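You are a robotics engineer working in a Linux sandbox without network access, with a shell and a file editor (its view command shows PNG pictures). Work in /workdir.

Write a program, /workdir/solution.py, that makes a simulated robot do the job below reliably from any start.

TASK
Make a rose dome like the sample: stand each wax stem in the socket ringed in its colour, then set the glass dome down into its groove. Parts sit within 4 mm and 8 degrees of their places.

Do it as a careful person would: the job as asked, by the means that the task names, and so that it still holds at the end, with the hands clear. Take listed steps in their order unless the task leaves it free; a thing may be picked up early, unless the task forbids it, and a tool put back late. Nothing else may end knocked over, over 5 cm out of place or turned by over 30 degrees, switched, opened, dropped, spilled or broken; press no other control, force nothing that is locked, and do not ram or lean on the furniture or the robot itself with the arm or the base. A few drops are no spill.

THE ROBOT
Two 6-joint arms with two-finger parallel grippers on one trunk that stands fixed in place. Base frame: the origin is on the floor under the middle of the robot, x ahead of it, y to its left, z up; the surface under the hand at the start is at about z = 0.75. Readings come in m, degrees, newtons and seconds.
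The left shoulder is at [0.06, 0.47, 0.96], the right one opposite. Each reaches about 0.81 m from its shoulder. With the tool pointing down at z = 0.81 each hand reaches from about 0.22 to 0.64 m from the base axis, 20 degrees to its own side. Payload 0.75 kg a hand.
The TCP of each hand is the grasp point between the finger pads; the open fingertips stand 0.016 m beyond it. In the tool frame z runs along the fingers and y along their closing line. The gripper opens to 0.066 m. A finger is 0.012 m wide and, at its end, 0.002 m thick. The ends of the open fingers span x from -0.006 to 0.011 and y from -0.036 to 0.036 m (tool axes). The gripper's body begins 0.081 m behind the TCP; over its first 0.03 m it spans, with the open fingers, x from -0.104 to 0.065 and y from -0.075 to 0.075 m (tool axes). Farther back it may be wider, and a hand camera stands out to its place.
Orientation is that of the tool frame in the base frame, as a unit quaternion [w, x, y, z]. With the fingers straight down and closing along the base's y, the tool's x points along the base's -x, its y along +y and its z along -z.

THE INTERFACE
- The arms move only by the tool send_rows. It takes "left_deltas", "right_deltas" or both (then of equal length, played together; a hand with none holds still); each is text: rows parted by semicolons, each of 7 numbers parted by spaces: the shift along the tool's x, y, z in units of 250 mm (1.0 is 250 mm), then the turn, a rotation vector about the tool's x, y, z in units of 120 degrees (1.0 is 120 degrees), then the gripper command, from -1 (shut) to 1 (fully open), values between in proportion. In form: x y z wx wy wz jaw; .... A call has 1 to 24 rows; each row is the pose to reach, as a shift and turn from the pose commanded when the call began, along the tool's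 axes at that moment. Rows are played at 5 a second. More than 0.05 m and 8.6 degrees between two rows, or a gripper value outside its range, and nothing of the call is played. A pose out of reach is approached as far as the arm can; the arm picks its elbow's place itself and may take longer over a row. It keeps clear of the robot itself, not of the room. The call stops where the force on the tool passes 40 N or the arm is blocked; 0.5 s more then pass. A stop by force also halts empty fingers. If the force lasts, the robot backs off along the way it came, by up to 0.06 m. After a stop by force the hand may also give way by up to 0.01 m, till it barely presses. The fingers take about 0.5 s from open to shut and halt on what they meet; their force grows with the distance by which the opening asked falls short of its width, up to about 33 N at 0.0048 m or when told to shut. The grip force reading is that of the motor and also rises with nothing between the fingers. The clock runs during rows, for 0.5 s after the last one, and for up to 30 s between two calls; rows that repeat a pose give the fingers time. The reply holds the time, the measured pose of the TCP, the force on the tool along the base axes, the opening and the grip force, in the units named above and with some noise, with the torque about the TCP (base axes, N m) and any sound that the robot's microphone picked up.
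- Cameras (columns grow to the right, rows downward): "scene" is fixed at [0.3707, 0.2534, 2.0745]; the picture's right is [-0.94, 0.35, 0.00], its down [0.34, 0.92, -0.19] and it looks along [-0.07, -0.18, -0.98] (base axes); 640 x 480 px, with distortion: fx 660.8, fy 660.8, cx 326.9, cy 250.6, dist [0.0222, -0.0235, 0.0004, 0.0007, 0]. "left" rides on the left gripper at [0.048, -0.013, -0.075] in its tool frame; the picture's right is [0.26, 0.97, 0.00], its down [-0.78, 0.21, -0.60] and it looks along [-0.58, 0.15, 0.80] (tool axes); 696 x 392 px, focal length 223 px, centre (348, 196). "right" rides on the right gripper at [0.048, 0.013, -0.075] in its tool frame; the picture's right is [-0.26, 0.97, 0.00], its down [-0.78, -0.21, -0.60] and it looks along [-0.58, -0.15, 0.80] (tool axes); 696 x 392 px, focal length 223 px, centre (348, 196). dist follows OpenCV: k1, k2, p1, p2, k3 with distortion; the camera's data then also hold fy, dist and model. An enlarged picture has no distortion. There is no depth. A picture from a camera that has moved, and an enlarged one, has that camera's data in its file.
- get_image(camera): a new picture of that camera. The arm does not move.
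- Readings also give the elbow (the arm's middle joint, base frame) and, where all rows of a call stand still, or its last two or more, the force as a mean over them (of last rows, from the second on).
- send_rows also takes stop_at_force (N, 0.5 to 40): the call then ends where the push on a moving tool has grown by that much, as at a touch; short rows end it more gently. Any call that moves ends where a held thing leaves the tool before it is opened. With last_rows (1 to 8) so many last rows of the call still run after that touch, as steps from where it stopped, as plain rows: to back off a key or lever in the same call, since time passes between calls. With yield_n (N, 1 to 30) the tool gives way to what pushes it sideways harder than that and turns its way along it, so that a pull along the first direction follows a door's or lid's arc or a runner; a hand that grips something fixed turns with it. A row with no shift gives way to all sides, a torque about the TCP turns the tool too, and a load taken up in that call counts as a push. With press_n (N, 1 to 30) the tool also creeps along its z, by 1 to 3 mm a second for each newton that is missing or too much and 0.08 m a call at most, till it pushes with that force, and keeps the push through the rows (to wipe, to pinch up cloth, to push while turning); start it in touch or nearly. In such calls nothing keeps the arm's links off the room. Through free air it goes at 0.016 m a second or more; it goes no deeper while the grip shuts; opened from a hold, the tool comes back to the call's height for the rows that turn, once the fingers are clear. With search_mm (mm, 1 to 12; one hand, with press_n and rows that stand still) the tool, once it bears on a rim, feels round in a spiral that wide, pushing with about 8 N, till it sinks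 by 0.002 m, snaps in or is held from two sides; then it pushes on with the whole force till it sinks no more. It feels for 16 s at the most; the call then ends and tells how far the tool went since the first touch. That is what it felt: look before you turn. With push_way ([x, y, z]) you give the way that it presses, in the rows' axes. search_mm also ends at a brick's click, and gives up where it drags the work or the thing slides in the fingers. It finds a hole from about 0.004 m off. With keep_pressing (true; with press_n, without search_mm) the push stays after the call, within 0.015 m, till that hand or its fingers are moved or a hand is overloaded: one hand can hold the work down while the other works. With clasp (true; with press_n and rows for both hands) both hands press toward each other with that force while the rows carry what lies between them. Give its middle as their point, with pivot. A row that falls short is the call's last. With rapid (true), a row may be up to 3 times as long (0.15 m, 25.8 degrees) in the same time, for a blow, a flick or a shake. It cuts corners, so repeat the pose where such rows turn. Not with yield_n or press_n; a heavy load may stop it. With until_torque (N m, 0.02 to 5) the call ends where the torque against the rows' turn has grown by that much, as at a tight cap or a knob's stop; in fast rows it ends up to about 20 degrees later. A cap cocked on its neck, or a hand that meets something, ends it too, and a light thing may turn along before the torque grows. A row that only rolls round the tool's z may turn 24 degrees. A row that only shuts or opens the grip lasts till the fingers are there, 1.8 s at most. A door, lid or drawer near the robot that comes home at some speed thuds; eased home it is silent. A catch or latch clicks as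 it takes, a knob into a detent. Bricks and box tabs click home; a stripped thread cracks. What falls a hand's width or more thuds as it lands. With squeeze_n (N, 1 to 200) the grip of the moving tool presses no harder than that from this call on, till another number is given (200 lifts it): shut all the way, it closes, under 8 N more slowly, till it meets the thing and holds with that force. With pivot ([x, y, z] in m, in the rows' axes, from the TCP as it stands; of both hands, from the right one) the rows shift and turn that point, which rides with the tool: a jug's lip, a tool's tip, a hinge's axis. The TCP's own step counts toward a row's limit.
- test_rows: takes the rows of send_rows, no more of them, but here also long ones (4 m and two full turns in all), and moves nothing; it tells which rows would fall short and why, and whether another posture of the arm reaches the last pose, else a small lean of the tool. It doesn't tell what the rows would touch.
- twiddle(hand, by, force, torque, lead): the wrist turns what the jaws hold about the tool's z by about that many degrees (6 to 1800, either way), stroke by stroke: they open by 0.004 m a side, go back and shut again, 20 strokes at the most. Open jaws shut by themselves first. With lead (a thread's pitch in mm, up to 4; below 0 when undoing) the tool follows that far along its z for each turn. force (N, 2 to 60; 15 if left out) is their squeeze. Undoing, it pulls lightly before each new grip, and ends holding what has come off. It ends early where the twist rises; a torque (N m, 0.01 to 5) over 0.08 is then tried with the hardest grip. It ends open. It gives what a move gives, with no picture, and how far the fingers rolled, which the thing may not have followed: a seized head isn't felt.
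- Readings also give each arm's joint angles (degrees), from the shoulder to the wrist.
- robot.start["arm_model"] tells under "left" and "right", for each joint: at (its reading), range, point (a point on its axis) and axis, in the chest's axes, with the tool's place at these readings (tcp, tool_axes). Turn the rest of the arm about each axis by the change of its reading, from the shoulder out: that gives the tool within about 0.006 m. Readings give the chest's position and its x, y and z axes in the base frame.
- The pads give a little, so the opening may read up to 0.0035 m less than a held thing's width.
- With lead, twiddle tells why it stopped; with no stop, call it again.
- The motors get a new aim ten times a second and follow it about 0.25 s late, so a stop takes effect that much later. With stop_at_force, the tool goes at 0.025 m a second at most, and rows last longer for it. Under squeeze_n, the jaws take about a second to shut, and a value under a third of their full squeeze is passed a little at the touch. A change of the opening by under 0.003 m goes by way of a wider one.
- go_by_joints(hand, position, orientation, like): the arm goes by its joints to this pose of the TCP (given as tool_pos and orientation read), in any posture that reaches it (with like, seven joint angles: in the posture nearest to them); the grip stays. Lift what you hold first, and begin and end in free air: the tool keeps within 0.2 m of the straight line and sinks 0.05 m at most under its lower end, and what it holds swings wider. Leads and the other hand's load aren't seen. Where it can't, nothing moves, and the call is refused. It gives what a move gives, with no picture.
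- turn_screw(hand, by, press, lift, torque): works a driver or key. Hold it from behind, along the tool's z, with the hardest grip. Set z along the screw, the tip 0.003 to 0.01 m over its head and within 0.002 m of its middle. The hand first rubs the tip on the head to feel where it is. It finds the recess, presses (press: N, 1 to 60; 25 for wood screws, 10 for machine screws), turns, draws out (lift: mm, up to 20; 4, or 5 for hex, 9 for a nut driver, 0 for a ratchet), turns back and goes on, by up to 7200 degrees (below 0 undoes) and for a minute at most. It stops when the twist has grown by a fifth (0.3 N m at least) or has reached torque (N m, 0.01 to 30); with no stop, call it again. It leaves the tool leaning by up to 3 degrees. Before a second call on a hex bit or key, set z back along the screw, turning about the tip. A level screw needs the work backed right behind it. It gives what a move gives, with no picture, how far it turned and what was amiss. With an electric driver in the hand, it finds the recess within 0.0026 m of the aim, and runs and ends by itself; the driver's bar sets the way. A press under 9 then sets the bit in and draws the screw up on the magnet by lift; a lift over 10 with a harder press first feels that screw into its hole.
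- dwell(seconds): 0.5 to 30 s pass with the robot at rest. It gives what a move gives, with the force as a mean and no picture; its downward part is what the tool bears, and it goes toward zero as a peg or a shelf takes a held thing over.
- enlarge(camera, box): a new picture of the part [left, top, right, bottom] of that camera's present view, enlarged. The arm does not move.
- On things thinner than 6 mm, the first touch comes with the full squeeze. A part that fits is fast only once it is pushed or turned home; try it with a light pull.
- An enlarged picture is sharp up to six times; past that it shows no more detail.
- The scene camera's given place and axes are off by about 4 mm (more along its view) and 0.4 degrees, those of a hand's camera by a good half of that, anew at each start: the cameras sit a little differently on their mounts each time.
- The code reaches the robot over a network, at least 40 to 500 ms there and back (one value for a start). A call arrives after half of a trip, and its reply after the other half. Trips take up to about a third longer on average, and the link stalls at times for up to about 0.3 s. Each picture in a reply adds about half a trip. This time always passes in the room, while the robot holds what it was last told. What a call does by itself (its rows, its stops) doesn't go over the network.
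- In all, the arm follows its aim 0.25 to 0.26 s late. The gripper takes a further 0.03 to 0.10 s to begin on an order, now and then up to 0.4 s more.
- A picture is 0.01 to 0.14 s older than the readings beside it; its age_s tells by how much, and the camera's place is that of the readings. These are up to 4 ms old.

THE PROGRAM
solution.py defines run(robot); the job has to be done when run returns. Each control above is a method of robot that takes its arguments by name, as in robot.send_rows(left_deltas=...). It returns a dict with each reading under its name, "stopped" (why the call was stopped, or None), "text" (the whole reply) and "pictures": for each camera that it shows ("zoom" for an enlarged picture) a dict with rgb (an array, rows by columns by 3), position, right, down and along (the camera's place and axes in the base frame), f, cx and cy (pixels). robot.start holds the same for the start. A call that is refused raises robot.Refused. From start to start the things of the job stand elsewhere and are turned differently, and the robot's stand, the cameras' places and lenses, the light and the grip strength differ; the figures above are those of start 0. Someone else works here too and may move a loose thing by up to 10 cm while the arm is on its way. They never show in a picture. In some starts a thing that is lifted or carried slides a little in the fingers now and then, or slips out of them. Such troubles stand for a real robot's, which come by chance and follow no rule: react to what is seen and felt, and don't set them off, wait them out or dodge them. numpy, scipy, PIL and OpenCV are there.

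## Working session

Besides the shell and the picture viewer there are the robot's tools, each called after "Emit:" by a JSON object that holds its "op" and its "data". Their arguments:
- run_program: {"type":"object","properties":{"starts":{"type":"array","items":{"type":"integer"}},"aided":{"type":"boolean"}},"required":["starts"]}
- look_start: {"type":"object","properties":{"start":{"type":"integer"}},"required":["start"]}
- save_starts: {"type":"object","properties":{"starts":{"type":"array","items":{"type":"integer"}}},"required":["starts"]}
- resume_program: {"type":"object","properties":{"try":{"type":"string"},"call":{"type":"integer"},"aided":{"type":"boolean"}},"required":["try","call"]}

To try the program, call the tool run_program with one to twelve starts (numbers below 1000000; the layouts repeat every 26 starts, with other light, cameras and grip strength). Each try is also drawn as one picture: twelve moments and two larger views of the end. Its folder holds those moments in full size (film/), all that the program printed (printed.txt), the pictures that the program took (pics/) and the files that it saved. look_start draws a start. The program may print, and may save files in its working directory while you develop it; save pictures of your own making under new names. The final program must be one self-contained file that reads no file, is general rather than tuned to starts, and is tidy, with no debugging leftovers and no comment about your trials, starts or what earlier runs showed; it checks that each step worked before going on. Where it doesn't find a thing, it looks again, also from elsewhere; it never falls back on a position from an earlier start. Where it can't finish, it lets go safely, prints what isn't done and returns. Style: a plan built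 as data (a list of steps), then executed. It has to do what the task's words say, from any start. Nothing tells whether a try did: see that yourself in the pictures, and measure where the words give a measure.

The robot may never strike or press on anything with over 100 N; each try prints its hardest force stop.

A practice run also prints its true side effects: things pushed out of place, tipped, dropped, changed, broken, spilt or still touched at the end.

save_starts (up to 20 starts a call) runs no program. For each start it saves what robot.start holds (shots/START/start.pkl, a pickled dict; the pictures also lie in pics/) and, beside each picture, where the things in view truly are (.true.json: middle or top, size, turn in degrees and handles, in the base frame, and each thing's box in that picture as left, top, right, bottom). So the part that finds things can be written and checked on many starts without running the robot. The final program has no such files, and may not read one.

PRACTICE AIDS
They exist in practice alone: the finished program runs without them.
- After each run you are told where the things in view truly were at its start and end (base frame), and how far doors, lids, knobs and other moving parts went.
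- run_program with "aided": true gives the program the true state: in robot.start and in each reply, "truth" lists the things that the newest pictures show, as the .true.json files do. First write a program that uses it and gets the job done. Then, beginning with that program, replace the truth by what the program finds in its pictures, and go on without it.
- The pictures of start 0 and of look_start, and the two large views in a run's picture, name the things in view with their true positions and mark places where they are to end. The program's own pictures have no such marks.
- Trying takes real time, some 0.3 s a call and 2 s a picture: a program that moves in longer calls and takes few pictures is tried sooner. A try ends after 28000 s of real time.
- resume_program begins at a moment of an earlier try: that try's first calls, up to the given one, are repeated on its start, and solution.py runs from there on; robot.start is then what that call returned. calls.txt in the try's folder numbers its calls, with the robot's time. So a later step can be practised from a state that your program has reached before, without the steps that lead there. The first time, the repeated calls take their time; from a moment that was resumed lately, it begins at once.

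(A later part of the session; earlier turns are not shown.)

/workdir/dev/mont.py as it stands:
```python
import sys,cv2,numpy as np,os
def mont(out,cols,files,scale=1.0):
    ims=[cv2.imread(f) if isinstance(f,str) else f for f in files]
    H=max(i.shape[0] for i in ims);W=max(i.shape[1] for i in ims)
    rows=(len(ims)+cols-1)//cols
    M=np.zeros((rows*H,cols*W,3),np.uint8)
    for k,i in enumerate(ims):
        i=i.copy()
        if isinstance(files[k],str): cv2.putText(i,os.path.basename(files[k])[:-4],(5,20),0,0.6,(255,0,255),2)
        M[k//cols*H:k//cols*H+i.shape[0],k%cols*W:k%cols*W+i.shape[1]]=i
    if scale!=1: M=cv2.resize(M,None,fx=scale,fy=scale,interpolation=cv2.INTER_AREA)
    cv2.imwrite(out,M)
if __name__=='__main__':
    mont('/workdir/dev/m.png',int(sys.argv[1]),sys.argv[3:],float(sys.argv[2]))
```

```bash
cd /workdir; cat src/70_grips.py
```

```text
# ---------------------------------------------------------------- choosing grips

APPROACH, STAGING, HOVER = 0.04, 0.06, 0.01
PLANTING_LEANS = rad([48, 54, 60, 66, 72])
CARRYING_LEANS = rad([40, 55, 70, 85, 100, 115, 130, -55, -70, -85, -100, -115, -130])
HEAD_LEANS = rad([55, 70, 90, 110, 125, 135, 142, -38, -43, -48, -55, -70, -90, -110, -125])
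RELOCATION_COST, HEAD_GRIP_COST, HOPELESS = 2.0, 1.8, 10.0
STALK_WIDTHS, HEAD_WIDTHS, KNOB_WIDTHS = (0.0012, 0.0049), (0.003, 0.034), (0.017, 0.028)

# Ways to straddle a stalk: the fingers' opening, their skew in degrees, and a price.
OPENINGS = [(0.016, 0, 0.0), (0.011, 0, 0.3), (0.017, -20, 0.9), (0.017, 20, 0.9), (0.024, -38, 1.6), (0.024, 38, 1.6)]


@dataclass
class Reach:
    """A tip pose, what it costs, and the posture from which the hand moves in to it."""
    cost: float
    tip: np.ndarray
    posture: np.ndarray


@dataclass
class Grip(Reach):
    """A way to take a part; `direct` if the part can go to its place without a new grip. The
    fingers come with an `opening` and go the last `advance` as they close; a `squeeze` in newtons
    brings them to between two `widths`."""
    arm: Arm
    part: Part
    opening: float
    widths: tuple
    squeeze: float = FULL_SQUEEZE
    advance: float = 0.0
    direct: bool = True

    @property
    def held(self):
        return in_hand(self.tip, self.part)


def in_hand(tip, part):
    """A part in the frame of a tip, squared and centred between the fingers as their grip leaves it."""
    frame = inverse(tip) @ part.frame
    place, axis = -frame[:3, 3] @ frame[:3, 2], unit(frame[:3, 2] * [1, 0, 1])
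    side = np.cross([0, 1, 0], axis)
    return replace(part, frame=pose(axes_from(axis, -side if side[2] > 0 else side),
                                    (frame[:3, 3] + place * frame[:3, 2]) * [1, 0, 1] - place * axis))


def backed_off(tips, distance):
    return shifted(tips, -distance * tips[..., :3, 2])


def on_approach(tips, distance):
    """Tip poses on the way down to a grip, which lies between the fingers' line and the vertical."""
    closing = tips[..., :3, 1]
    return shifted(tips, distance * unit(unit(UP - closing * closing[..., 2:]) - tips[..., :3, 2]))


def release_opening(stem):
    """A sprig drops with its leaves between the fingers; a rose only needs its stalk freed."""
    return 0.013 if stem.is_rose else 0.034


def cheapest(options):
    return min((option for option in options if option and option.cost < HOPELESS),
               key=lambda option: option.cost, default=None)


def reach_costs(rig, arm, stations, without, wanted=0.008):
    """For (stack of tip poses, opening) stations passed one after another: what each pass costs
    in awkwardness and lack of room, and the posture in which it begins. The first station is
    reached by a swing, and needs more room."""
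    q = np.stack([arm.postures(tips) for tips, _ in stations])
    costs = awkwardness(q).max(axis=0) + HOPELESS * np.any(abs(np.diff(q, axis=0)) > rad(50), axis=(0, 3))
    ways, costs = costs.argmin(axis=1), costs.min(axis=1)
    room = np.where(costs < HOPELESS, np.inf, -np.inf)
    for index, (tips, opening) in reversed(list(enumerate(stations))):
        for rows in np.array_split(np.nonzero(room > -0.004)[0], len(costs) // 300 + 1):
            body = arm.body(tips[rows], opening)
            floor = np.min(rig.bench.above_table(body) - body[..., 3], axis=1)
            gap = rig.bench.room(body, without, table=False) - (0.007 if index == 0 else 0)
            room[rows] = np.where(floor < -0.0005, -np.inf, np.minimum(room[rows], gap))
    costs += np.where(room > -0.004, ramp(room, wanted, 0) ** 2 + 4 * ramp(room, 0.001, -0.004), np.inf)
    return costs, q[0, np.arange(len(ways)), ways]


def stalk_grips(frames, leans, places, rolls):
    """Tip poses that touch stalks at `places` from the foot. The hand comes from the stalks' x
    side, turned by `rolls`; its fingers make the angles `leans` with the way to the foot, which
    is on the camera's side where the angle is positive."""
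    fingers = -direction(np.asarray(rolls), np.pi / 2 - np.abs(leans))
    return frames @ pose(axes_from(fingers, np.multiply.outer(-np.sign(leans), UP)), np.multiply.outer(places, UP))


def deepest_bite(bench, tips, opening, most):
    """How far the open fingers can go on from each tip pose before they meet the table."""
    ends = apply(tips, np.vstack([solid[:4] for solid in finger_solids(opening)]))
    return np.minimum(bench.above_table(ends).min(axis=1) / np.maximum(-tips[:, 2, 2], 0.1), most)


def taking_costs(rig, arm, tips, opening, stem):
    return reach_costs(rig, arm, [(station, opening) for station in (
        on_approach(tips, APPROACH), shifted(tips, APPROACH * UP), tips)], [stem])


def stalk_options(rig, arm, stem, leans, low_places=()):
    """The cheapest grip on a stem for each lean and place on its stalk. Where the fingers cannot
    stand square to the stalk they stand askew, and swivel the stem as they close."""
    places = np.linspace(0.016, bare_length(stem.colour) - 0.004, 7) if stem.is_rose else [0.014, 0.016, 0.018]
    lean, place, roll = grid(leans, [*low_places, *places], rad([0, -10, 10, -20, 20, -32, 32, -45, 45])).T
    square = stalk_grips(pose(axes_from(stem.axis, UP), stem.foot), lean, place, roll)
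    best = {}
    for opening, skew, price in OPENINGS:
        if any(grip.cost < price - 0.3 for grip in best.values()):
            break
        tips = pose(rot_z(rad(skew)) @ square[:, :3, :3], square[:, :3, 3])
        entry, bite = (deepest_bite(rig.bench, tips, width, 0.005) for width in (opening, 0.006))
        entries, tips = (backed_off(tips, -depth[:, None]) for depth in (entry, bite))
        crowding = gap_between(carry(backed_off(square, -bite[:, None]), hand_balls(2 * STALK_RADIUS)),
                               stem.balls[stem.balls[:, 3] > 0.003])
        if skew:
            crowding = np.minimum(crowding, gap_between(carry(entries, hand_balls(opening)), stem.balls) - 0.001)
        costs, q = taking_costs(rig, arm, entries, opening, stem)
        costs += (price + 2 * roll ** 2 + 4 * abs(roll * rad(skew)) + 2 * ramp(bite, 0.0045, 0.001) ** 2
                  + ramp(crowding, 0.002, -0.002) ** 2 + ramp(place, 0.014, 0.004) + rig.scatter(len(costs)))
        for k in np.nonzero((costs < HOPELESS) & (bite > 0.001) & (crowding > -0.002))[0]:
            grip = Grip(costs[k], tips[k], q[k], arm, stem, opening, STALK_WIDTHS, advance=bite[k] - entry[k])
            best[lean[k], place[k]] = cheapest([best.get((lean[k], place[k])), grip])
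    return list(best.values())


def head_options(rig, arm, stem):
    """Light grips on a stem's head, for where its stalk is out of reach."""
    opening = 0.046 if stem.is_rose else 0.038
    lean, skew = grid(HEAD_LEANS, rad(np.arange(-60, 61, 12))).T
    tips = stalk_grips(pose(axes_from(heading(np.arctan2(*stem.axis[1::-1]) + skew), UP), stem.head),
                       lean, 0 * lean, 0 * lean)
    bite = deepest_bite(rig.bench, tips, opening, 0.009) - 0.001
    tips = backed_off(tips, -bite[:, None])
    costs, q = taking_costs(rig, arm, tips, opening, stem)
    costs += (HEAD_GRIP_COST + 1.5 * skew ** 2 + 0.3 * np.cos(lean) ** 2 + HOPELESS * ramp(bite, 0.004, 0) ** 2
              + HOPELESS * ramp(gap_between(carry(tips, hand_balls(opening)), stem.balls), 0.004, 0) ** 2)
    return [Grip(costs[k], tips[k], q[k], arm, stem, opening, HEAD_WIDTHS, LIGHT_SQUEEZE)
            for k in np.nonzero(costs < HOPELESS)[0]]


def carrying_options(rig, arm, stem):
    return stalk_options(rig, arm, stem, CARRYING_LEANS, (0.006, 0.01)) + head_options(rig, arm, stem)


def sinking_depth(held):
    """How deep a held stem can be put into its socket before the fingers come near the plinth."""
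    ends = apply(inverse(held.frame), finger_section(0, 0))
    return min(SOCKET_DEPTH - 0.002, ends[:, 2].min() - 0.0015)


def planting(rig, arm, held, name, without=()):
    """The best way to bring a held stem to a socket."""
    bench, depth, opening = rig.bench, sinking_depth(held), release_opening(held)
    frames = pose(axes_from(UP, heading(rad(np.arange(0, 360, 8.0)))), bench.socket(name) - depth * UP)
    tips = frames @ inverse(held.frame)
    entry = [backed_off(shifted(tips, (depth + HOVER) * UP), share * STAGING) for share in (1, 0.5, 0.25, 0)]
    costs, q = reach_costs(rig, arm, [(station, 2 * STALK_RADIUS) for station in entry]
                           + [(backed_off(tips, 0.02), opening), (tips, opening)], [*without, "plinth"], 0.005)
    passing = np.min([bench.room(carry(station, held.balls), without) for station in entry], axis=0)
    foot_off_view = angle_between(held.foot - arm.eye[:3, 3], arm.eye[:3, 2])
    costs += (4 * ramp(passing, 0.003, -0.006) + ramp(depth, 0.016, 0.006) ** 2 + HOPELESS * (depth < 0.006)
              + 2 * ramp(foot_off_view, rad(28), rad(46)) ** 2 + rig.scatter(len(costs)))
    k = np.argmin(costs)
    return Reach(costs[k], tips[k], q[k])


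def handy_holds(colour):
    """Stems in the hand as they are usually held."""
    top = bare_length(colour) - 0.008
    holds = [(66, top)] + ([] if colour == "green" else [(54, 0.026), (54, top - 0.008)])
    return [Stem(inverse(backed_off(stalk_grips(pose(), rad(lean), place, 0.0), -0.003)), colour)
            for lean, place in holds]


def planting_cost(rig, arm, name, without=()):
    """What it costs an arm to serve a socket with a stem held as it likes."""
    return min(HOPELESS, *(planting(rig, arm, held, name, without).cost for held in handy_holds(SOCKETS[name][0])))


def planting_order(rig):
    """The two far sprigs first, then the rest in the order that leaves the hands most room and
    does not take leaves past low rose heads."""
    bench = rig.bench

    @cache
    def trouble(name, earlier):
        costs = [planting_cost(rig.imagined({*first, *earlier}), arm, name, bench.loose) for arm in rig.arms]
        brushing = sum(ramp(STEM_LENGTH[SOCKETS[rose][0]], 0.095, 0.07) for rose in earlier)
        return 2 * min(costs) + 0.3 * min(max(costs), 3) + 8 * brushing * (name in sprigs)

    sprigs = [name for name in SOCKETS if SOCKETS[name][0] == "green"]
    first = sorted(sprigs, key=lambda name: -bench.socket(name)[0])[:2]
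    return [*first, *min(itertools.permutations(name for name in SOCKETS if name not in first),
                         key=lambda rest: sum(trouble(name, frozenset(rest[:k])) for k, name in enumerate(rest)))]


def resting_places(rig, stem, name):
    """Frames of free places to lay a stem, and what it would cost to plant it from each."""
    bench = rig.bench
    x, y, bearing = grid(bench.edge + np.arange(0.08, WORK_DEPTH - 0.05, 0.025),
                         np.arange(-0.45, 0.5, 0.035), rad(np.arange(0, 360, 24))).T
    axes = direction(bearing, np.full(len(x), lying_slope(stem.colour)))
    feet = np.stack([x, y, np.full(len(x), TABLE + 0.002)], axis=1) - axes * LEVEL * stem.length / 2
    lines = np.linspace(feet, feet + stem.length * axes, 5, axis=1)
    room = np.minimum(bench.room(balls(lines, 0), [stem], table=False), lines[..., 0].min(axis=1) - bench.edge - 0.02)
    frames, room = pose(axes_from(axes, UP), feet)[room > 0.025], room[room > 0.025]
    tips = stalk_grips(frames, rad(60), 0.024, 0.0)
    costs = np.min([reach_costs(rig.imagined(SOCKETS), arm, [(tips, 0.022)], [stem], 0.02)[0]
                    + min(planting_cost(rig, arm, name, [stem]), 4) for arm in rig.arms], axis=0)
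    costs += (0.5 * ramp(room, 0.06, 0.02) + norm(frames[:, :3, 3] - stem.foot, axis=1)
              + 0.4 * ramp(norm((frames - bench.plinth)[:, :3, 3], axis=1), 0.22, 0.18))
    best = np.argsort(costs)[:max(np.sum(costs < costs.min() + 2.5), 1)]
    best = best[::len(best) // 400 + 1]
    return frames[best], costs[best]


def laying(rig, grip, held, places):
    """The best way to lay a held stem in one of some resting places."""
    tips, opening = places[0] @ inverse(held.frame), max(grip.opening, 0.018)
    lowest = apply(tips, np.vstack(finger_solids(opening)))[..., 2].min()
    tips = shifted(tips, max(TABLE + 0.001 - lowest, 0) * UP)
    costs, q = reach_costs(rig, grip.arm, [(station, opening) for station in (
        shifted(tips, APPROACH * UP), backed_off(tips, APPROACH), tips)], [grip.part], 0.015)
    k = np.argmin(costs + places[1])
    return Reach(0.5 * costs[k] + places[1][k], tips[k], q[k])


def best_grip(options, leaving, most=40):
    """The grip that costs least for taking and leaving together, or None."""
    best = None
    for grip in sorted(options, key=lambda grip: grip.cost)[:most]:
        if best is None or grip.cost < best.cost:
            best = cheapest([best, replace(grip, cost=grip.cost + leaving(grip).cost)])
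    return best


def planting_grip(rig, stem, name):
    """The best grip for standing a stem in a socket straight from where it lies, or None."""
    return cheapest(best_grip(stalk_options(rig, arm, stem, PLANTING_LEANS),
                              lambda grip: planting(rig, grip.arm, grip.held, name, [stem])) for arm in rig.arms)


def carrying_grip(rig, stem, name):
    """The best grip for laying a stem down where it is easy to take for a socket, or None."""
    places = resting_places(rig, stem, name)
    grip = cheapest(best_grip(carrying_options(rig, arm, stem), lambda grip: laying(rig, grip, grip.held, places), 12)
                    for arm in rig.arms)
    return grip and replace(grip, cost=min(grip.cost + RELOCATION_COST, HOPELESS - 1), direct=False)


def stem_grip(rig, stems, name):
    """The best grip on any of some stems while a socket is being served, direct or not, or None."""
    grip = cheapest(planting_grip(rig, stem, name) for stem in stems if stem.colour == SOCKETS[name][0])
    if grip and grip.cost < RELOCATION_COST + 1:
        return grip
    return cheapest([grip, *(carrying_grip(rig, stem, rig.bench.free_socket(stem.colour, name)) for stem in stems)])


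def taking_cost(rig, stem):
    return min((grip.cost for arm in rig.arms for grip in carrying_options(rig, arm, stem)), default=HOPELESS)


def gets_hemmed_in(rig, stem):
    """Whether a loose stem will be much harder to take once the others stand."""
    bench = rig.bench
    now = rig.imagined(without=[*bench.loose, bench.dome])
    later = now.imagined(SOCKETS.keys() - {bench.free_socket(stem.colour)})
    return norm(stem.middle - bench.plinth[:3, 3]) < 0.22 and taking_cost(later, stem) > taking_cost(now, stem) + 0.7


def hindrance(rig, parts, cost):
    """Of some loose parts, the one that is most to blame for a high cost, or None."""
    def left_with(kept):
        return cost(rig.imagined(without=[part for part in parts if part not in kept]))

    present = cost(rig)
    if present < 3.5 or present < left_with([]) + 2:
        return None
    return min(parts, key=lambda part: (left_with(set(parts) - {part}) - 0.1 * left_with([part])
                                        + isinstance(part, Dome)))


def next_part(rig, name):
    """The part to be moved next for a socket: one that keeps the hands from it, a stem that would get
    hemmed in, or the handiest stem of its colour; or else whatever keeps the hands from that stem."""
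    def serving_cost(state):
        costs = [planting_cost(state, arm, name) for arm in rig.arms]
        return min(costs) + 0.05 * max(costs)

    bench = rig.bench
    parts = [part for part in (*bench.loose, bench.dome) if part]
    own = [stem for stem in bench.loose if stem.colour == SOCKETS[name][0]]
    if not own:
        raise Setback(f"no stem for the {name} is to be seen")
    urgent = (stem for stem in sorted(bench.loose, key=own.count) if rig.setbacks < 2 and gets_hemmed_in(rig, stem))
    part = hindrance(rig, parts, serving_cost) or next(urgent, None)
    if part is None:
        grip = stem_grip(rig, own, name) if len(own) > 1 else None
        part = grip.part if grip else own[rig.setbacks % len(own)]
    if isinstance(part, Dome):
        return part
    near = [other for other in parts if other is not part and gap_between(part.balls, other.balls) < 0.15]
    return hindrance(rig, near, lambda state: taking_cost(state, part)) or part


DOME_LIFT = PLINTH_HEIGHT - SOCKET_DEPTH + max(STEM_LENGTH.values()) + 0.02


def aloft(place):
    """Where the rim of a dome is carried over a place: high enough to clear the tallest stem."""
    return place * LEVEL + (TABLE + DOME_LIFT) * UP


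def dome_way(bench, start, end):
    """The stops of a carried dome between two places, bent around whatever stands that tall."""
    aside = np.cross(UP, unit(end - start))
    ways = np.array([aloft(np.array([start, (start + end) / 2 + bend * aside, end]))
                     for bend in (0, 0.05, -0.05, 0.1, -0.1, 0.15, -0.15)])
    rims = np.linspace(ways[:, :-1], ways[:, 1:], 12, axis=2).reshape(len(ways), -1, 1, 3) + circle(DOME_RADIUS, 0, 12)
    room = bench.room(balls(rims, 0), [bench.dome, *SOCKETS]).min(axis=1)
    return ways[np.argmax(np.minimum(room, 0.018))]


def dome_grip(rig, place):
    """The best grip on the dome's knob for setting it down at a place, and the tip poses that carry it
    until it hangs over there. A lying dome is held lightly and across its axis, so that it swings upright."""
    dome = rig.bench.dome
    bearings = rad(np.arange(0, 360, 180 if dome.is_lying else 15)) + dome.is_lying * np.arctan2(*dome.axis[1::-1])
    tilt, bearing, turn = grid(rad([-5, -15, -25, -35, -45, -55, -65, 5, 15, 30, 45, 60]), bearings,
                               rad([0, -20, 20, -45, 45])).T

    def tips(foot, share):
        frames = pose(axes_from(UP, heading(bearing + share * turn)), foot)
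        return backed_off(stalk_grips(frames, tilt, np.full(len(tilt), KNOB_HEIGHT), 0 * tilt), -0.011)

    take = tips(dome.hanging.foot, 0)
    stops = list(map(tips, dome_way(rig.bench, dome.hanging.foot, place), (0, 0.5, 1)))
    stations = [(station, FULL_OPENING) for station in (on_approach(take, STAGING), take, *stops, tips(place, 1))]
    on_glass = gap_between(carry(take, hand_balls(0.023)), dome.balls[:-1]) < -0.002
    squeeze, options = LIGHT_SQUEEZE if dome.is_lying else FULL_SQUEEZE, []
    for arm in rig.arms:
        costs, q = reach_costs(rig, arm, stations, [dome], 0.03)
        costs += (0.5 * (abs(tilt) - 0.4) ** 2 + 0.5 * (tilt > 0) + 0.3 * abs(turn) + HOPELESS * on_glass
                  + rig.scatter(len(costs)))
        k = np.argmin(costs)
        options.append((Grip(costs[k], take[k], q[k], arm, dome, FULL_OPENING, KNOB_WIDTHS, squeeze),
                        [stop[k] for stop in stops]))
    grip, way = min(options, key=lambda option: option[0].cost)
    if grip.cost > HOPELESS:
        raise Setback("neither hand can carry the dome")
    return grip, way


def spare_place(rig):
    """A place for the dome that leaves the hands their ways to the stems and to the plinth."""
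    bench, free = rig.bench, rig.imagined(without=[rig.bench.dome])
    grips = [cheapest(grip for arm in rig.arms for grip in carrying_options(free, arm, stem)) for stem in bench.loose]
    ways = [grip.arm.body(grip.tip[None], grip.opening)[0] for grip in grips if grip and grip.cost > 0.5]
    places = grid(bench.edge + np.arange(0.07, WORK_DEPTH - 0.06, 0.02),
                  bench.dome.middle[1] + np.arange(-0.24, 0.25, 0.02), [TABLE])
    domes = carry(pose(position=places), Dome(pose()).balls)
    room = free.bench.room(domes, table=False)
    stretch = cdist(places, [arm.shoulder for arm in rig.arms]).min(axis=1)
    costs = (2 * ramp(room, 0.06, 0) ** 2 + HOPELESS * (room < 0.01) + norm(places - bench.dome.middle, axis=1)
             + ramp(stretch, 0.62, 0.7) + ramp(norm(places - bench.plinth[:3, 3] + [0.05, 0, 0], axis=1), 0.2, 0.15)
             + sum(3 * ramp(gap_between(domes, way), 0.025, 0) for way in ways) + rig.scatter(len(places)))
    return places[np.argmin(costs)]
```

```bash
cd /workdir; cat src/80_stems.py src/90_plan.py
```

```text
# ---------------------------------------------------------------- handling parts

def refit(part, views):
    """Puts the record of a loose part right from some views; tells whether they show it."""
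    turn = 0.35 if isinstance(part, Stem) else 0.01 + 0.05 * part.is_lying
    guesses = [part]
    if isinstance(part, Stem):
        axes = direction(rad(np.arange(0, 360, 45.0)), np.full(8, lying_slope(part.colour)))
        guesses += [replace(part, frame=axis_frame(part.head - head_middle(part.colour) * axis, axis)) for axis in axes]
    for guess in guesses:
        fit = guess.measure(views, 0.014, turn)
        if min(fit.support[:, 0].min(), fit.support[:, 1].max()) > (0.35 if guess is part else 0.55):
            part.frame = fit.frame
            return True
    return False


def locate(rig, arm, part, neighbours=()):
    """Looks at a loose part from two sides and puts its record, and its neighbours', right."""
    along, slant = (part.axis, rad(35)) if part.is_lying else (np.zeros(3), rad(45))
    views = {thing: [] for thing in (part, *neighbours)}

    def cost(sides):
        return (2 * abs(angle_between(sides, UP) - slant) + 2 * abs(sides @ along)
                + sum(5 * ramp(angle_between(sides, view.origin - part.middle), rad(55), 0) for view in views[part]))

    for _ in range(2):
        rig.watch(arm, part.ends + 0.005 * UP, cost, (0.17, 0.3) if isinstance(part, Stem) else (0.23, 0.34), [part])
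        for thing in views:
            views[thing].append(rig.eyes.look(arm.name, np.vstack(thing.solids), 0.035))
    if not refit(part, views[part]):
        raise Setback(f"the {part.name} is not where it was seen")
    for neighbour in neighbours:
        refit(neighbour, views[neighbour])


def check_grip(arm):
    if not arm.holds_well:
        raise Setback(f"the {arm.held.name} is not properly in the fingers")


def last_look(rig, arm, part):
    """How far, across the view of the hand that is about to take it, a part lies from its record."""
    view = rig.eyes.look(arm.name, np.vstack(part.solids), 0.015)
    fit = fit_outline([view], part.pieces, part.frame, 0.0015, 0.01 * LEVEL)
    if fit.support.max() < 0.45:
        raise Setback(f"the {part.name} has been moved")
    return across(replace(part, frame=fit.frame).middle - part.middle, part.middle - view.origin)


def close_fingers(arm, grip):
    """Closes the fingers, slowly at first, and once more if a jolt halts them; tells whether they hold the part."""
    for advance in grip.advance, 0:
        with suppress(Setback):
            arm.set_jaw(grip.widths[1] + 0.001, 4, advance, squeeze_n=grip.squeeze)
            arm.relax()
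            arm.set_jaw(0)
            return arm.holds_well
    return False


def pick(rig, grip, lifted):
    """Takes a part and lifts it until the tip is at a pose."""
    arm, part = grip.arm, grip.part
    rig.park(rig.other(arm))
    arm.set_jaw(grip.opening)
    rig.travel(arm, grip.posture)
    tip = shifted(grip.tip, last_look(rig, arm, part))
    entry = backed_off(tip, grip.advance)
    arm.glide(on_approach(entry, 0.007), 0.05)
    arm.settle(on_approach(entry, 0.007), 0.0015, 2)
    arm.glide(on_approach(entry, -0.002 * part.is_lying), 0.02)
    if norm((arm.tip - entry)[:3, 3]) > 0.005:
        raise Setback(f"the fingers did not get to the {part.name}")
    arm.grip = grip
    if not close_fingers(arm, grip):
        let_go(arm, grip.opening)
        raise Setback(f"the fingers did not close on the {part.name} as they should")
    arm.held = replace(part, frame=shifted(grip.held.frame, (inverse(arm.tip) @ tip)[:3, 3] * [1, 0, 1]))
    rig.bench.remove(part)
    arm.glide(lifted)
    check_grip(arm)


def let_go(arm, opening, distance=APPROACH):
    """Opens the fingers and draws them back along their length."""
    arm.held = None
    arm.relax()
    arm.set_jaw(opening, 2)
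    arm.rest()
    arm.glide(backed_off(arm.tip, distance), 0.04)


def sight_held(rig, arm, shift, turn):
    """Measures from both hands how the held part lies to the plinth; tells whether it showed well enough."""
    bench = rig.bench
    arm.rest()
    check_grip(arm)
    views = [rig.view_by_plinth(rig.other(arm), np.vstack(arm.carried.solids), 2.5 * shift),
             rig.eyes.look(arm.name, np.vstack(arm.carried.solids), 2.5 * shift)]
    if isinstance(arm.held, Stem):
        with suppress(Setback):
            error = across((rig.sight_plinth(arm, 0.005) - bench.plinth)[:3, 3], bench.plinth[:3, 3] - views[1].origin)
            bench.plinth, views[0].camera = shifted(bench.plinth, error), shifted(views[0].camera, error)
    fit = arm.carried.measure([bench.masked(view, arm.held) for view in views],
                              np.array([shift, 0.0004, shift]), np.array([0.01, turn, 0.01]))
    if fit.support[0, 0] < 0.4:
        return False
    arm.held = replace(arm.held, frame=inverse(arm.tip) @ fit.frame)
    return True


def upright_over(arm, place):
    """The tip pose that stands the held part on a place, turned as little as need be."""
    part = arm.carried
    return shifted(turned_about(part.foot, swing(part.axis, UP)) @ arm.tip, place - part.foot)


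def bring_observer(rig, arm, tips, points, distances):
    """Takes the other hand's camera to a side view of points to which an arm is about to come,
    and measures the held part from there."""
    own_side = unit((tips[-1] @ arm.eye)[:3, 3] - points.mean(axis=0))
    observer, tried = rig.other(arm), []

    def cost(sides):
        return (2 * (sides @ own_side) ** 2 + 2 * abs(sides[:, 2] - 0.5) + 0.7 * (1 - abs(sides @ tips[-1][:3, 1]))
                + sum(5 * ramp(angle_between(sides, side), rad(30), 0) for side in tried))

    for _ in range(3):
        arm.claimed = tips
        rig.watch(observer, points, cost, distances)
        arm.claimed = []
        if sight_held(rig, arm, 0.005, 0.015 / arm.held.length):
            return
        tried.append((observer.tip @ observer.eye)[:3, 3] - points.mean(axis=0))
    raise Setback(f"the {arm.held.name} is not to be seen in the fingers")


def views_all_round(rig, part):
    """Ever longer lists of views of a part on the plinth, each time from one more side."""
    bench, views = rig.bench, []
    for arm, bearing in zip(rig.arms * 2, rad([80, -150, 150, -80])):
        side = direction(bearing, rad(35))
        rig.park(rig.other(arm))
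        rig.watch(arm, np.array([bench.plinth[:3, 3] - PLINTH_HEIGHT * UP, part.ends[1]]),
                  lambda sides: 3 * angle_between(sides, side), (0.2, 0.34), [*SOCKETS, "plinth", bench.dome])
        with suppress(Setback):
            views.append(rig.view_by_plinth(arm, np.vstack(part.solids), 0.012))
        if len(views) > 1:
            yield views
    if len(views) < 3:
        raise Setback("the plinth is not where it was seen")


# ---------------------------------------------------------------- stems

def lay_down(rig, arm, name):
    """Lays the held stem where it is easy to take for a socket."""
    reach = laying(rig, arm.grip, arm.held, resting_places(rig, arm.carried, name))
    if not np.isfinite(reach.cost):
        reach = Reach(0, arm.grip.tip, arm.joints_for(shifted(arm.grip.tip, APPROACH * UP), arm.q))
    rig.travel(arm, reach.posture)
    arm.glide(reach.tip, 0.03)
    rig.bench.loose.append(arm.carried)
    let_go(arm, max(arm.grip.opening, 0.018))


def sink(rig, arm, name, sideways):
    """Lowers the held stem into a socket, aiming a little to one side; tells whether it went in."""
    mouth, depth = rig.bench.socket(name) + sideways * arm.tip[:3, 1], sinking_depth(arm.held)
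    near = upright_over(arm, mouth + 0.003 * UP)
    arm.glide(near, 0.02)
    arm.settle(near, 0.0009)
    for aim, least in (0.006, 0.0012), (depth, max(depth - 0.005, 0.004)):
        arm.glide(shifted(near, -(0.003 + aim) * UP), 0.012)
        if mouth[2] - arm.carried.foot[2] < least:
            return False
    return True


def stands_in_socket(bench, name, views):
    """Whether some views show a socket's stem upright and at its full depth."""
    stem = standing_stem(bench.plinth, name)
    fit = stem.measure([bench.masked(view, stem, [name]) for view in views], np.array([0.001, 0.001, 0.005]), 0.025)
    found = replace(stem, frame=fit.frame)
    return (fit.support[:, 1].max() > 0.4 and norm(found.middle - stem.middle) < 0.004
            and angle_between(found.axis, UP) < rad(7))


def insert(rig, arm, name):
    """Stands the held stem in a socket and draws the hand away."""
    bench = rig.bench
    reach = planting(rig, arm, arm.held, name)
    if reach.cost > HOPELESS:
        raise Setback(f"the {arm.held.name} cannot be planted as it is held")
    rig.travel(arm, reach.posture)
    marks = bench.socket(name) + np.outer([0.002, HOVER + 0.003, arm.held.length - SOCKET_DEPTH], UP)
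    bring_observer(rig, arm, [reach.tip, upright_over(arm, bench.socket(name) + HOVER * UP)],
                   np.vstack([marks, arm.carried.foot - 0.003 * UP]), (0.17, 0.33))
    for sideways in 0, 0, 0.0017, -0.0017:
        depth = sinking_depth(arm.held)
        hover, home = (upright_over(arm, bench.socket(name) + height * UP) for height in (HOVER, -depth))
        if depth < 0.006 or bench.room(arm.body(np.array([hover, home]), arm.opening)).min() < -0.005:
            raise Setback(f"the {arm.held.name} has shifted in the fingers")
        arm.glide(hover, 0.04)
        sight_held(rig, arm, 0.003, 0.08)
        if sink(rig, arm, name, sideways):
            break
        arm.glide(hover, 0.03)
    else:
        raise Setback(f"the {arm.held.name} does not go into its socket")
    bench.planted.add(name)
    let_go(arm, release_opening(arm.held), STAGING)
    view = rig.view_by_plinth(rig.other(arm), np.vstack(standing_stem(bench.plinth, name).solids), 0.012)
    if not stands_in_socket(bench, name, [view]):
        raise Setback("it does not show in its socket from here")


def lies_on(upper, lower):
    """Whether lifting one stem would lift another."""
    raised = lower.balls + np.outer(np.arange(0, 0.03, 0.003), [0, 0, 1, 0])[:, None]
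    gaps = gap_between(raised, upper.balls)
    return gaps.min() < min(gaps[0], 0) - 0.001


def located_grip(rig, stem, name):
    """Locates a stem while a socket is being served, and gives the grip on it or on one that lies against it."""
    grip = stem_grip(rig, [stem], name)
    arm = grip.arm if grip else min(rig.arms, key=lambda arm: norm(arm.shoulder - stem.middle))
    near = [other for other in rig.bench.loose if other is not stem and gap_between(stem.balls, other.balls) < 0.03]
    locate(rig, arm, stem, near)
    above = [other for other in near if lies_on(other, stem)]
    grip = stem_grip(rig, above or [stem], name) or stem_grip(rig, [stem, *near], name)
    if grip is None:
        raise Setback(f"neither hand can get at the {stem.name}")
    return grip


def unconfirmed(rig, names):
    """Those of some sockets whose stems do not show in them from any side."""
    plinth = rig.bench.plinth
    for views in views_all_round(rig, seated_dome(plinth) if len(names) > 1 else standing_stem(plinth, *names)):
        names = [name for name in names
                 if not any(stands_in_socket(rig.bench, name, some) for some in (views, views[-1:]))]
        if not names:
            break
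    return names


def plant(rig, name):
    """Fetches a stem for a socket, by way of a handier place if need be, and stands it there."""
    bench = rig.bench
    if name in bench.planted:
        survey(rig)
        if not unconfirmed(rig, [name]):
            return
        bench.planted.remove(name)
    for _ in range(6):
        survey(rig)
        part = next_part(rig, name)
        if isinstance(part, Dome):
            set_dome_aside(rig)
            continue
        grip = located_grip(rig, part, name)
        pick(rig, grip, shifted(grip.tip, APPROACH * UP))
        if grip.direct:
            insert(rig, grip.arm, name)
            return
        lay_down(rig, grip.arm, bench.free_socket(grip.part.colour, name))
    raise Setback(f"no grip brings a stem to the {name}")


def check_stems(rig):
    """Makes sure that no stem has been disturbed since it was planted."""
    survey(rig)
    doubtful = unconfirmed(rig, sorted(rig.bench.planted))
    for name in SOCKETS:
        if name in doubtful or name not in rig.bench.planted:
            plant(rig, name)


# ---------------------------------------------------------------- the dome

def dome_is_seated(rig):
    """Whether the hands' cameras see the dome level and at the bottom of its groove."""
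    dome = seated_dome(rig.bench.plinth)
    for views in views_all_round(rig, dome):
        fit = dome.measure([rig.bench.masked(view, dome) for view in views], 0.004, 0.05)
        found = Dome(fit.frame)
        if (fit.support[:, 0].mean() > 0.4 and norm(found.middle - dome.middle) < 0.0035
                and angle_between(found.axis, UP) < rad(4)):
            return True
    return False


def fetch_dome(rig, place):
    """Takes the dome and carries it until it hangs over a place; gives the arm that holds it."""
    arm = dome_grip(rig, place)[0].arm
    rig.park(rig.other(arm))
    locate(rig, arm, rig.bench.dome)
    grip, way = dome_grip(rig, place)
    pick(rig, grip, way[0])
    if grip.part.is_lying:
        grip.arm.held = in_hand(grip.tip, grip.part.hanging)
    for tip in way[1:]:
        grip.arm.glide(tip, 0.08)
    return grip.arm


def set_dome_down(rig, arm):
    """Stands the carried dome on the table below it."""
    arm.glide(upright_over(arm, arm.carried.knob * LEVEL + (TABLE - 0.001) * UP), 0.03)
    rig.bench.dome = arm.carried
    let_go(arm, FULL_OPENING)


def set_dome_aside(rig):
    set_dome_down(rig, fetch_dome(rig, spare_place(rig)))


def put_dome_back(rig, arm):
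    """Carries the dome back to where it was taken and sets it down."""
    home = arm.grip.tip @ arm.held.frame
    for stop, share in zip(dome_way(rig.bench, arm.carried.foot, home[:3, 3]), (0, 0.5, 1)):
        arm.glide(pose(blend(arm.carried.frame, home, share)[:3, :3], stop) @ inverse(arm.held.frame))
    set_dome_down(rig, arm)


def lower_dome(rig, arm):
    """Lowers the dome that hangs over the plinth past the stems and into its groove, by sight."""
    def hold_at(height):
        target = upright_over(arm, top + height * UP)
        arm.glide(target, 0.03)
        arm.settle(target, 0.0012)

    top, seat = rig.bench.plinth[:3, 3], seated_dome(rig.bench.plinth).foot
    bring_observer(rig, arm, [upright_over(arm, seat)], np.array([top + 0.02 * UP, aloft(top) + 0.14 * UP]),
                   (0.28, 0.4))
    for height in 0.11, 0.07, 0.008, 0.008, 0.008:
        for _ in range(3):
            hold_at(height)
            sight_held(rig, arm, 0.002, 0.03)
            if norm((arm.carried.foot - top)[:2]) < 0.0025:
                break
        if height < 0.01:
            hold_at(0.003)
            arm.glide(upright_over(arm, seat - 0.002 * UP), 0.015)
            if arm.carried.foot[2] - seat[2] < 0.006:
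                return
    raise Setback("the dome does not go down into its groove")


def cover(rig):
    """Fetches the dome and sets it down into its groove."""
    bench = rig.bench
    survey(rig)
    if bench.dome and bench.dome.is_lying:
        set_dome_aside(rig)
        survey(rig)
    if bench.dome is None or bench.dome.is_lying:
        raise Setback("the dome is not to be seen standing")
    if bench.is_on_plinth(bench.dome) and dome_is_seated(rig):
        return
    arm = fetch_dome(rig, seated_dome(bench.plinth).foot)
    lower_dome(rig, arm)
    bench.dome = arm.carried
    let_go(arm, FULL_OPENING)
    if not dome_is_seated(rig):
        raise Setback("the dome does not sit in its groove")


# ---------------------------------------------------------------- the plan

def withdraw(rig, arm):
    """Draws a hand away from whatever it is close to, the way that gives most room."""
    back = -arm.tip[:3, 2]
    ways = [UP] if arm.held else [back, unit(back + UP), UP]
    paths = [shifted(arm.tip, np.outer(np.linspace(0.1, 1, 10), APPROACH * way)) for way in ways]
    if rig.room(arm, arm.tip[None])[0] < 0.02:
        for path in sorted(paths, key=lambda path: -np.minimum(rig.room(arm, path), 0.005).sum()):
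            with suppress(Setback):
                arm.glide(path[-1], 0.04)
                return


def clear_hands(rig):
    """Puts down whatever is held and brings both hands out of the way."""
    for arm in rig.arms:
        arm.rest()
        arm.claimed = []
        if arm.opening < 0.0012:
            arm.held = None
    for arm in sorted(rig.arms, key=lambda arm: (bool(arm.held), -rig.bench.room(arm.body(arm.tip[None]))[0])):
        arm.swing_to(arm.q)
        if isinstance(arm.held, Dome):
            put_dome_back(rig, arm)
        withdraw(rig, arm)
        if arm.held:
            lay_down(rig, arm, rig.bench.free_socket(arm.held.colour))
        rig.park(arm)


@dataclass
class Step:
    """A goal, and the action that reaches it or else raises a Setback."""
    goal: str
    action: object
    arguments: tuple = ()


def make_plan(rig):
    return [*(Step(f"calibrate the {arm.name} arm", calibrate, (arm,)) for arm in rig.arms),
            *(Step(f"stand the {name} in its socket", plant, (name,)) for name in planting_order(rig)),
            Step("check that all stems stand", check_stems),
            Step("set the dome down into its groove", cover)]


def attempt(rig, step, tries=6):
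    """Runs a step, starting afresh with clear hands after each setback; tells whether it worked."""
    for setbacks in range(tries):
        rig.setbacks = setbacks
        try:
            if setbacks:
                clear_hands(rig)
            step.action(rig, *step.arguments)
            return True
        except (Setback, ValueError, IndexError, cv2.error) as setback:
            print(f"Setback while trying to {step.goal}: {setback}.")
    return False


def execute(rig, plan):
    """Runs steps in their order until one fails; gives the goals that were not reached."""
    for index, step in enumerate(plan):
        if not attempt(rig, step):
            return [left.goal for left in plan[index:]]
    return []


def run(robot):
    rig = Rig(robot)
    undone = execute(rig, [Step("move the arms out of the picture", clear_the_view), Step("find the parts", survey)])
    undone += ["stand the stems", "set the dome down"] if undone else execute(rig, make_plan(rig))
    undone += execute(rig, [Step("take the hands clear", clear_hands)])
    print("Not done: " + "; ".join(undone) + "." if undone else "The rose dome is finished.")
```

```bash
cd /workdir; ls runs/021_start39; cat runs/021_start39/printed.txt | tail -40; cat dev/hook.py; cat dev/t.py
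```

```text
calls.txt
film
film.png
log.pkl
pics
printed.txt
solution.py
trace.txt
Setback while trying to stand the front sprig in its socket: it does not show in its socket from here.
Setback while trying to stand the red rose in its socket: the fingers did not close on the red stem as they should.
Setback while trying to stand the red rose in its socket: neither hand can get at the red stem.
Setback while trying to stand the red rose in its socket: neither hand can get at the red stem.
Setback while trying to stand the red rose in its socket: neither hand can get at the red stem.
Setback while trying to stand the red rose in its socket: neither hand can get at the red stem.
Setback while trying to stand the red rose in its socket: neither hand can get at the red stem.
Not done: stand the red rose in its socket; stand the yellow rose in its socket; check that all stems stand; set the dome down into its groove.
real 2327 s, cpu 562 s


# ---- dev hook
import pickle as _pk, time as _tm, traceback as _tb, copy as _cp
np.set_printoptions(precision=1, suppress=True, linewidth=250)
LOG=[]; NOTES=[]
class _Spy:
    def __init__(s,robot):
        s._r=robot; s.Refused=robot.Refused; s.start=robot.start; s.n=0; s.truth=robot.start.get('truth'); s.t=0; s.last=None
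        LOG.append(('start',{},s._strip(robot.start)))
    def _strip(s,r):
        r=dict(r); r['pictures']={c:{k:v for k,v in p.items() if k!='rgb'} for c,p in r.get('pictures',{}).items()}; return r
    def __getattr__(s,name):
        def call(**kw):
            try: r=getattr(s._r,name)(**kw)
            except s.Refused as e:
                LOG.append((name,kw,'refused: '+str(e))); _say('REFUSED',name,e); raise
            s.n+=1; s.t=r.get('t',s.t); s.last=r
            if r.get('truth'): s.truth=r['truth']
            for k in r:
                if 'sound' in k or 'hear' in k or 'short' in k: _say('SOUND',k,r[k])
            if r.get('stopped'): _say('STOPPED',r['stopped'])
            LOG.append((name,kw,s._strip(r))); return r
        return call
_TRACE=open('trace.txt','w')
def _say(*a): print('[%d %.0f]'%(SPY.n,SPY.t),*[str(x).replace('\n','') for x in a],file=_TRACE,flush=True)
_crop=Eyes.crop
def _crop2(self,name,box):
    v=_crop(self,name,box); v.n=SPY.n
    NOTES.append(('view',SPY.n,name,v.camera.copy(),{k:(a.tip,a.opening,a.q) for k,a in self.arms.items()})); return v
Eyes.crop=_crop2
_fit=fit_outline
def fit_outline(views,pieces,guess,*a,**k):
    f=_fit(views,pieces,guess,*a,**k)
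    if all(hasattr(v,'n') for v in views): NOTES.append(('fit',[(v.n,v.camera.copy()) for v in views],[vars(p) for p in pieces],guess,f.frame,f.support,a,k))
    return f
def checkpoint(rig,tag=''):
    b=rig.bench; d=dict(vars(b)); d['loose']=[(s.frame,s.colour) for s in b.loose]; d['samples']=[s.frame for s in b.samples]; d['dome']=b.dome and b.dome.frame
    NOTES.append(('check',SPY.n,_cp.deepcopy(dict(bench=d,arms=[{k:(v if k!='held' else v and vars(v)) for k,v in vars(a).items() if k not in('robot','grip')} for a in rig.arms],eyes={k:v for k,v in vars(rig.eyes).items() if k not in('robot','arms')},rig={k:v for k,v in vars(rig).items() if k not in('arms','eyes','bench')})),tag))
def _hold(h):
    h=h.frame; a=h[:3,2]; lean=deg(np.arctan2(-a[0],-a[2])); s=-h[0,3]/(a[0] or 1e-9)
    return 'lean %.0f place %.1f bite %.1f y %.1f'%(lean,1000*s,-1000*(h[2,3]+s*a[2]),1000*(h[1,3]+s*a[1]))
def describe(g):
    if g is None: return 'none'
    return '%s %s %s cost %.2f open %.0f %s roll %.0f q %s'%(g.part.name,'direct' if g.direct else 'CARRY',g.arm.name+(' HEAD' if g.squeeze<50 else ''),g.cost,1000*g.opening,_hold(g.held),deg(np.arcsin(g.tip[2,1])),deg(g.posture).round().astype(int))
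def _wrap(owner,name,before=None,after=None):
    g=globals(); f=g.get(name) if owner is None else getattr(owner,name,None)
    if f is None: return
    def w(*a,**k):
        try: before and before(*a,**k)
        except Exception as e: _say('HOOK',name,repr(e))
        r=f(*a,**k)
        try: after and after(r,*a,**k)
        except Exception as e: _say('HOOK',name,repr(e))
        return r
    w.__name__=name
    if owner is None: g[name]=w
    else: setattr(owner,name,w)
def _near(rig,arm):
    p=arm.carried; c=[rig.bench.socket(n) for n in SOCKETS] if isinstance(p,Stem) else [rig.bench.plinth[:3,3]]
    return 'foot %s tilt %s'%(1000*min((p.foot-x for x in c),key=norm),deg(p.axis[:2]))
def _mk(tag): return lambda rig,*a,**k:(checkpoint(rig,tag),_say(tag.upper(),*[x for x in a if isinstance(x,str)]))
for _n in 'plant','cover','clear_hands','put_dome_back','dome_is_seated','check_stems','set_dome_aside','fetch_dome','lower_dome','lay_down','set_dome_down','unconfirmed','locate': _wrap(None,_n,_mk(_n))
def _keep(r,rig,*a):
    global RIG; RIG=rig
_wrap(Rig,'__init__',None,_keep)
_wrap(Setback,'__init__',lambda e,*a:_say('  setback:',*a))
_wrap(None,'survey',None,lambda r,rig:_say('survey',1000*rig.bench.plinth[:2,3],'dome',rig.bench.dome and 1000*rig.bench.dome.foot[:2],[(s.colour[0],*(1000*s.middle[:2]).astype(int).tolist()) for s in rig.bench.loose]))
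_wrap(Arm,'calibrate',None,lambda r,arm,s,p:len(s)>=10 and _say('cal',arm.name,1000*r))
_wrap(None,'planting_order',None,lambda r,rig:_say('order',r))
_wrap(None,'pick',lambda rig,g,*a:(checkpoint(rig,'pick'),_say(' pick',describe(g))),lambda r,rig,g,*a:_say('  held',_hold(g.arm.held),g.arm.opening))
for _c in Stem,Dome: _wrap(_c,'measure',None,lambda f,p,v,*a:_say('   measure',p.name,'d',1000*(f.frame[:3,3]-p.foot),'%.1f'%deg(angle_between(f.frame[:3,2],p.axis)),'z %.1f'%(1000*(f.frame[2,3]-TABLE)),f.support.ravel()))
_wrap(Rig,'sight_plinth',None,lambda r,rig,arm,reach,tilt=0:tilt or _say('    plinth',arm.name,1000*(r-rig.bench.plinth)[:3,3],'%.1f'%deg(rotvec(r[:3,:3]@rig.bench.plinth[:3,:3].T)[2]),[e for e in NOTES[-10:] if e[0]=='fit' and e[4] is r][0][5][0]))
_wrap(None,'sight_held',None,lambda r,rig,arm,*a,**k:_say('  sighted',r,_hold(arm.held),_near(rig,arm)))
for _n in 'glide','settle': _wrap(Arm,_n,None,lambda r,arm,t,*a,_n=_n,**k:_say('     ',_n,1000*(arm.tip-t)[:3,3],_near(RIG,arm) if arm.held and norm((arm.carried.foot-RIG.bench.plinth[:3,3])[:2])<.035 else ''))
_wrap(None,'stands_in_socket',None,lambda r,b,s,*a:_say('  stands',s,r))
_wrap(None,'sink',None,lambda r,*a:_say('  sink',r))
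def _last(frame):
    e=[e for e in NOTES[-14:] if e[0]=='fit' and e[4] is frame]; NOTES.extend(e[:1])
_wrap(None,'fit_plinth',None,lambda r,*a:_last(r[0]))
_wrap(Dome,'measure',None,lambda r,*a:_last(r.frame))
_wrap(None,'sight_held',lambda rig,*a:checkpoint(rig,'sight'))
_run=run
def run(robot):
    global SPY
    SPY=_Spy(robot); t=_tm.time(); c=_tm.process_time()
    try: _run(SPY)
    except Exception: _say(_tb.format_exc().replace('\n',' | ')); print(_tb.format_exc()[-300:])
    finally:
        _pk.dump((LOG,NOTES),open('log.pkl','wb')); print('real %.0f s, cpu %.0f s'%(_tm.time()-t,_tm.process_time()-c))
import sys,glob,json,pickle,os
sys.path.insert(0,'/workdir/dev')
exec(''.join(open(p).read() for p in sorted(glob.glob('/workdir/src/*.py'))))
from mont import mont
np.set_printoptions(precision=4,suppress=True,linewidth=200)
def loadlog(run):
    LOG,NOTES=pickle.load(open(f'{run}/log.pkl','rb')); return LOG,NOTES
def rgbof(f): return cv2.imread(f)[:,:,::-1].copy()
class Replay:
    class Refused(Exception): pass
    def __init__(s,run):
        s.run=run; s.log,s.notes=loadlog(run); s.log=[e for e in s.log if not isinstance(e[2],str)]; s.n=0
        nums=sorted({int(os.path.basename(f).split('_')[0]) for f in glob.glob(f'{run}/pics/*.png')})
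        s.num=dict(zip([i for i,e in enumerate(s.log) if e[2]['pictures']],nums)); s.start=s.get(0)
    def get(s,n):
        r=s.log[n][2]
        for c,p in r['pictures'].items(): p['rgb']=rgbof(f'{s.run}/pics/{s.num[n]:03d}_{c}.png')
        return r
    def __getattr__(s,name):
        def call(**kw):
            s.n+=1; assert s.log[s.n][0]==name,(s.n,name,s.log[s.n][0]); return s.get(s.n)
        return call
def show(view): return np.clip(view.rgb[:,:,::-1],0,255).astype(np.uint8).copy()
def dots(im,px,c=(255,0,0),r=1):
    for u in np.atleast_2d(px): 
        if np.all(abs(u)<5000): cv2.circle(im,tuple(np.round(u).astype(int)),r,c,-1)
NAMES={'red':'red wax rose stem','pink':'pink wax rose stem','yellow':'yellow wax rose stem','green':'green leaf sprig'}
def true(truth,name): return [t for t in truth if name in t['name']]
def draw(im,view,pieces,frame,c=(255,0,0)):
    for p in pieces:
        cv2.polylines(im,[cv2.convexHull(np.round(16*np.clip(view.project(apply(frame,p.corners if hasattr(p,'corners') else p)),-5000,5000)).astype(np.int32))],True,c,1,cv2.LINE_AA,4)
def shot_truth(n): return sum((json.load(open(f))['things'] for f in sorted(glob.glob(f'/workdir/shots/{n%26}/pics/*.true.json'))),[])
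class Run:
    def __init__(s,run):
        if not run.startswith('runs'): run='runs/'+run
        s.r=r=Replay(run); s.notes=r.notes; s.log=r.log; s.views={e[1]:e for e in s.notes if e[0]=='view'}; s.fits=[e for e in s.notes if e[0]=='fit']
        s.eyes=Eyes.__new__(Eyes); s.eyes.whites={k:[] for k in('scene','left','right')}; s.cache={}; s.primed=set()
    def view(s,n,camera=None,prime=True):
        _,_,name,cam,a=s.views[n]
        if prime and name not in s.primed:
            s.primed.add(name)
            for m in [m for m in s.views if s.views[m][2]==name][:6]: s.view(m,prime=False)
        p=s.r.get(n)['pictures']['zoom']; v=View(p.pop('rgb').astype(np.float32),cam if camera is None else camera,p['f'],p['cx'],p['cy']); v.n=n; v.name=name
        if a is not None:
            if not isinstance(a,dict): a={name:a}
            for b in a.values(): v.hide([apply(b[0],piece) for piece in finger_solids(b[1])])
            if name in a: v.tip,v.opening,v.q=a[name]
        s.eyes.balance(name,v); return v
    def fitims(s,e,guess=False):
        out=[]
        for k,(n,cam) in enumerate(e[1]):
            v=s.view(n,cam); im=show(v); P=[p['corners'] for p in e[2]]
            if guess: draw(im,v,P,e[3],(0,200,255))
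            draw(im,v,P,e[4])
            if hasattr(v,'tip'): draw(im,v,finger_solids(v.opening),v.tip,(0,0,255))
            cv2.putText(im,'%d %s %s'%(n,v.name,np.round(e[5][k],2)),(5,18),0,.55,(255,0,255),2); out.append(im)
        return out
    def lastfits(s,material=None):
        d={}
        for e in s.fits:
            if material is None or e[2][-1]['material'] in material: d[(tuple(n for n,_ in e[1]),len(e[2])>3)]=e
        return list(d.values())
def rectify(v,frame,half,lo,hi,k,pieces=(),step=5):
    ax=frame[:3,2]; ac=unit(np.cross(ax,frame[:3,3]+ax*(lo+hi)/2000-v.origin))
    X,Z=np.meshgrid(np.arange(-half*k,half*k)/k,hi-np.arange((hi-lo)*k)/k)
    src=v.project(frame[:3,3]+(X[...,None]*ac+Z[...,None]*ax)/1000).astype(np.float32)
    im=show(v); draw(im,v,pieces,frame); im=cv2.remap(im,src,None,cv2.INTER_CUBIC)
    for z in range(lo//step*step,hi+1,step):
        y=int((hi-z)*k); cv2.putText(im,str(z),(0,y+4),0,.35,(255,0,255),1)
        for x in range(-half//step*step,half+1,step): cv2.circle(im,(int((x+half)*k),y),1,(0,0,255),-1)
    return im

def restore(rig,d):
    b=rig.bench; vars(b).update(d['bench']); b.loose=[Stem(*x) for x in b.loose]; b.samples=[Dome(f) for f in b.samples]; b.dome=None if b.dome is None else Dome(b.dome)
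    for a,x in zip(rig.arms,d['arms']):
        vars(a).update(x); h=x['held']; a.held=h and (Stem(**h) if 'colour' in h else Dome(**h))
    vars(rig.eyes).update(d['eyes']); vars(rig).update(d['rig'])
def rigat(run,n):
    r=Replay(run if run.startswith('runs') else 'runs/'+run); rig=Rig(r); e=[e for e in r.notes if e[0]=='check' and e[1]<=n][-1]; restore(rig,e[2]); r.n=e[1]; return rig
_h=open('/workdir/dev/hook.py').read(); exec(_h[_h.index('def _hold'):_h.index('def _wrap')])
```

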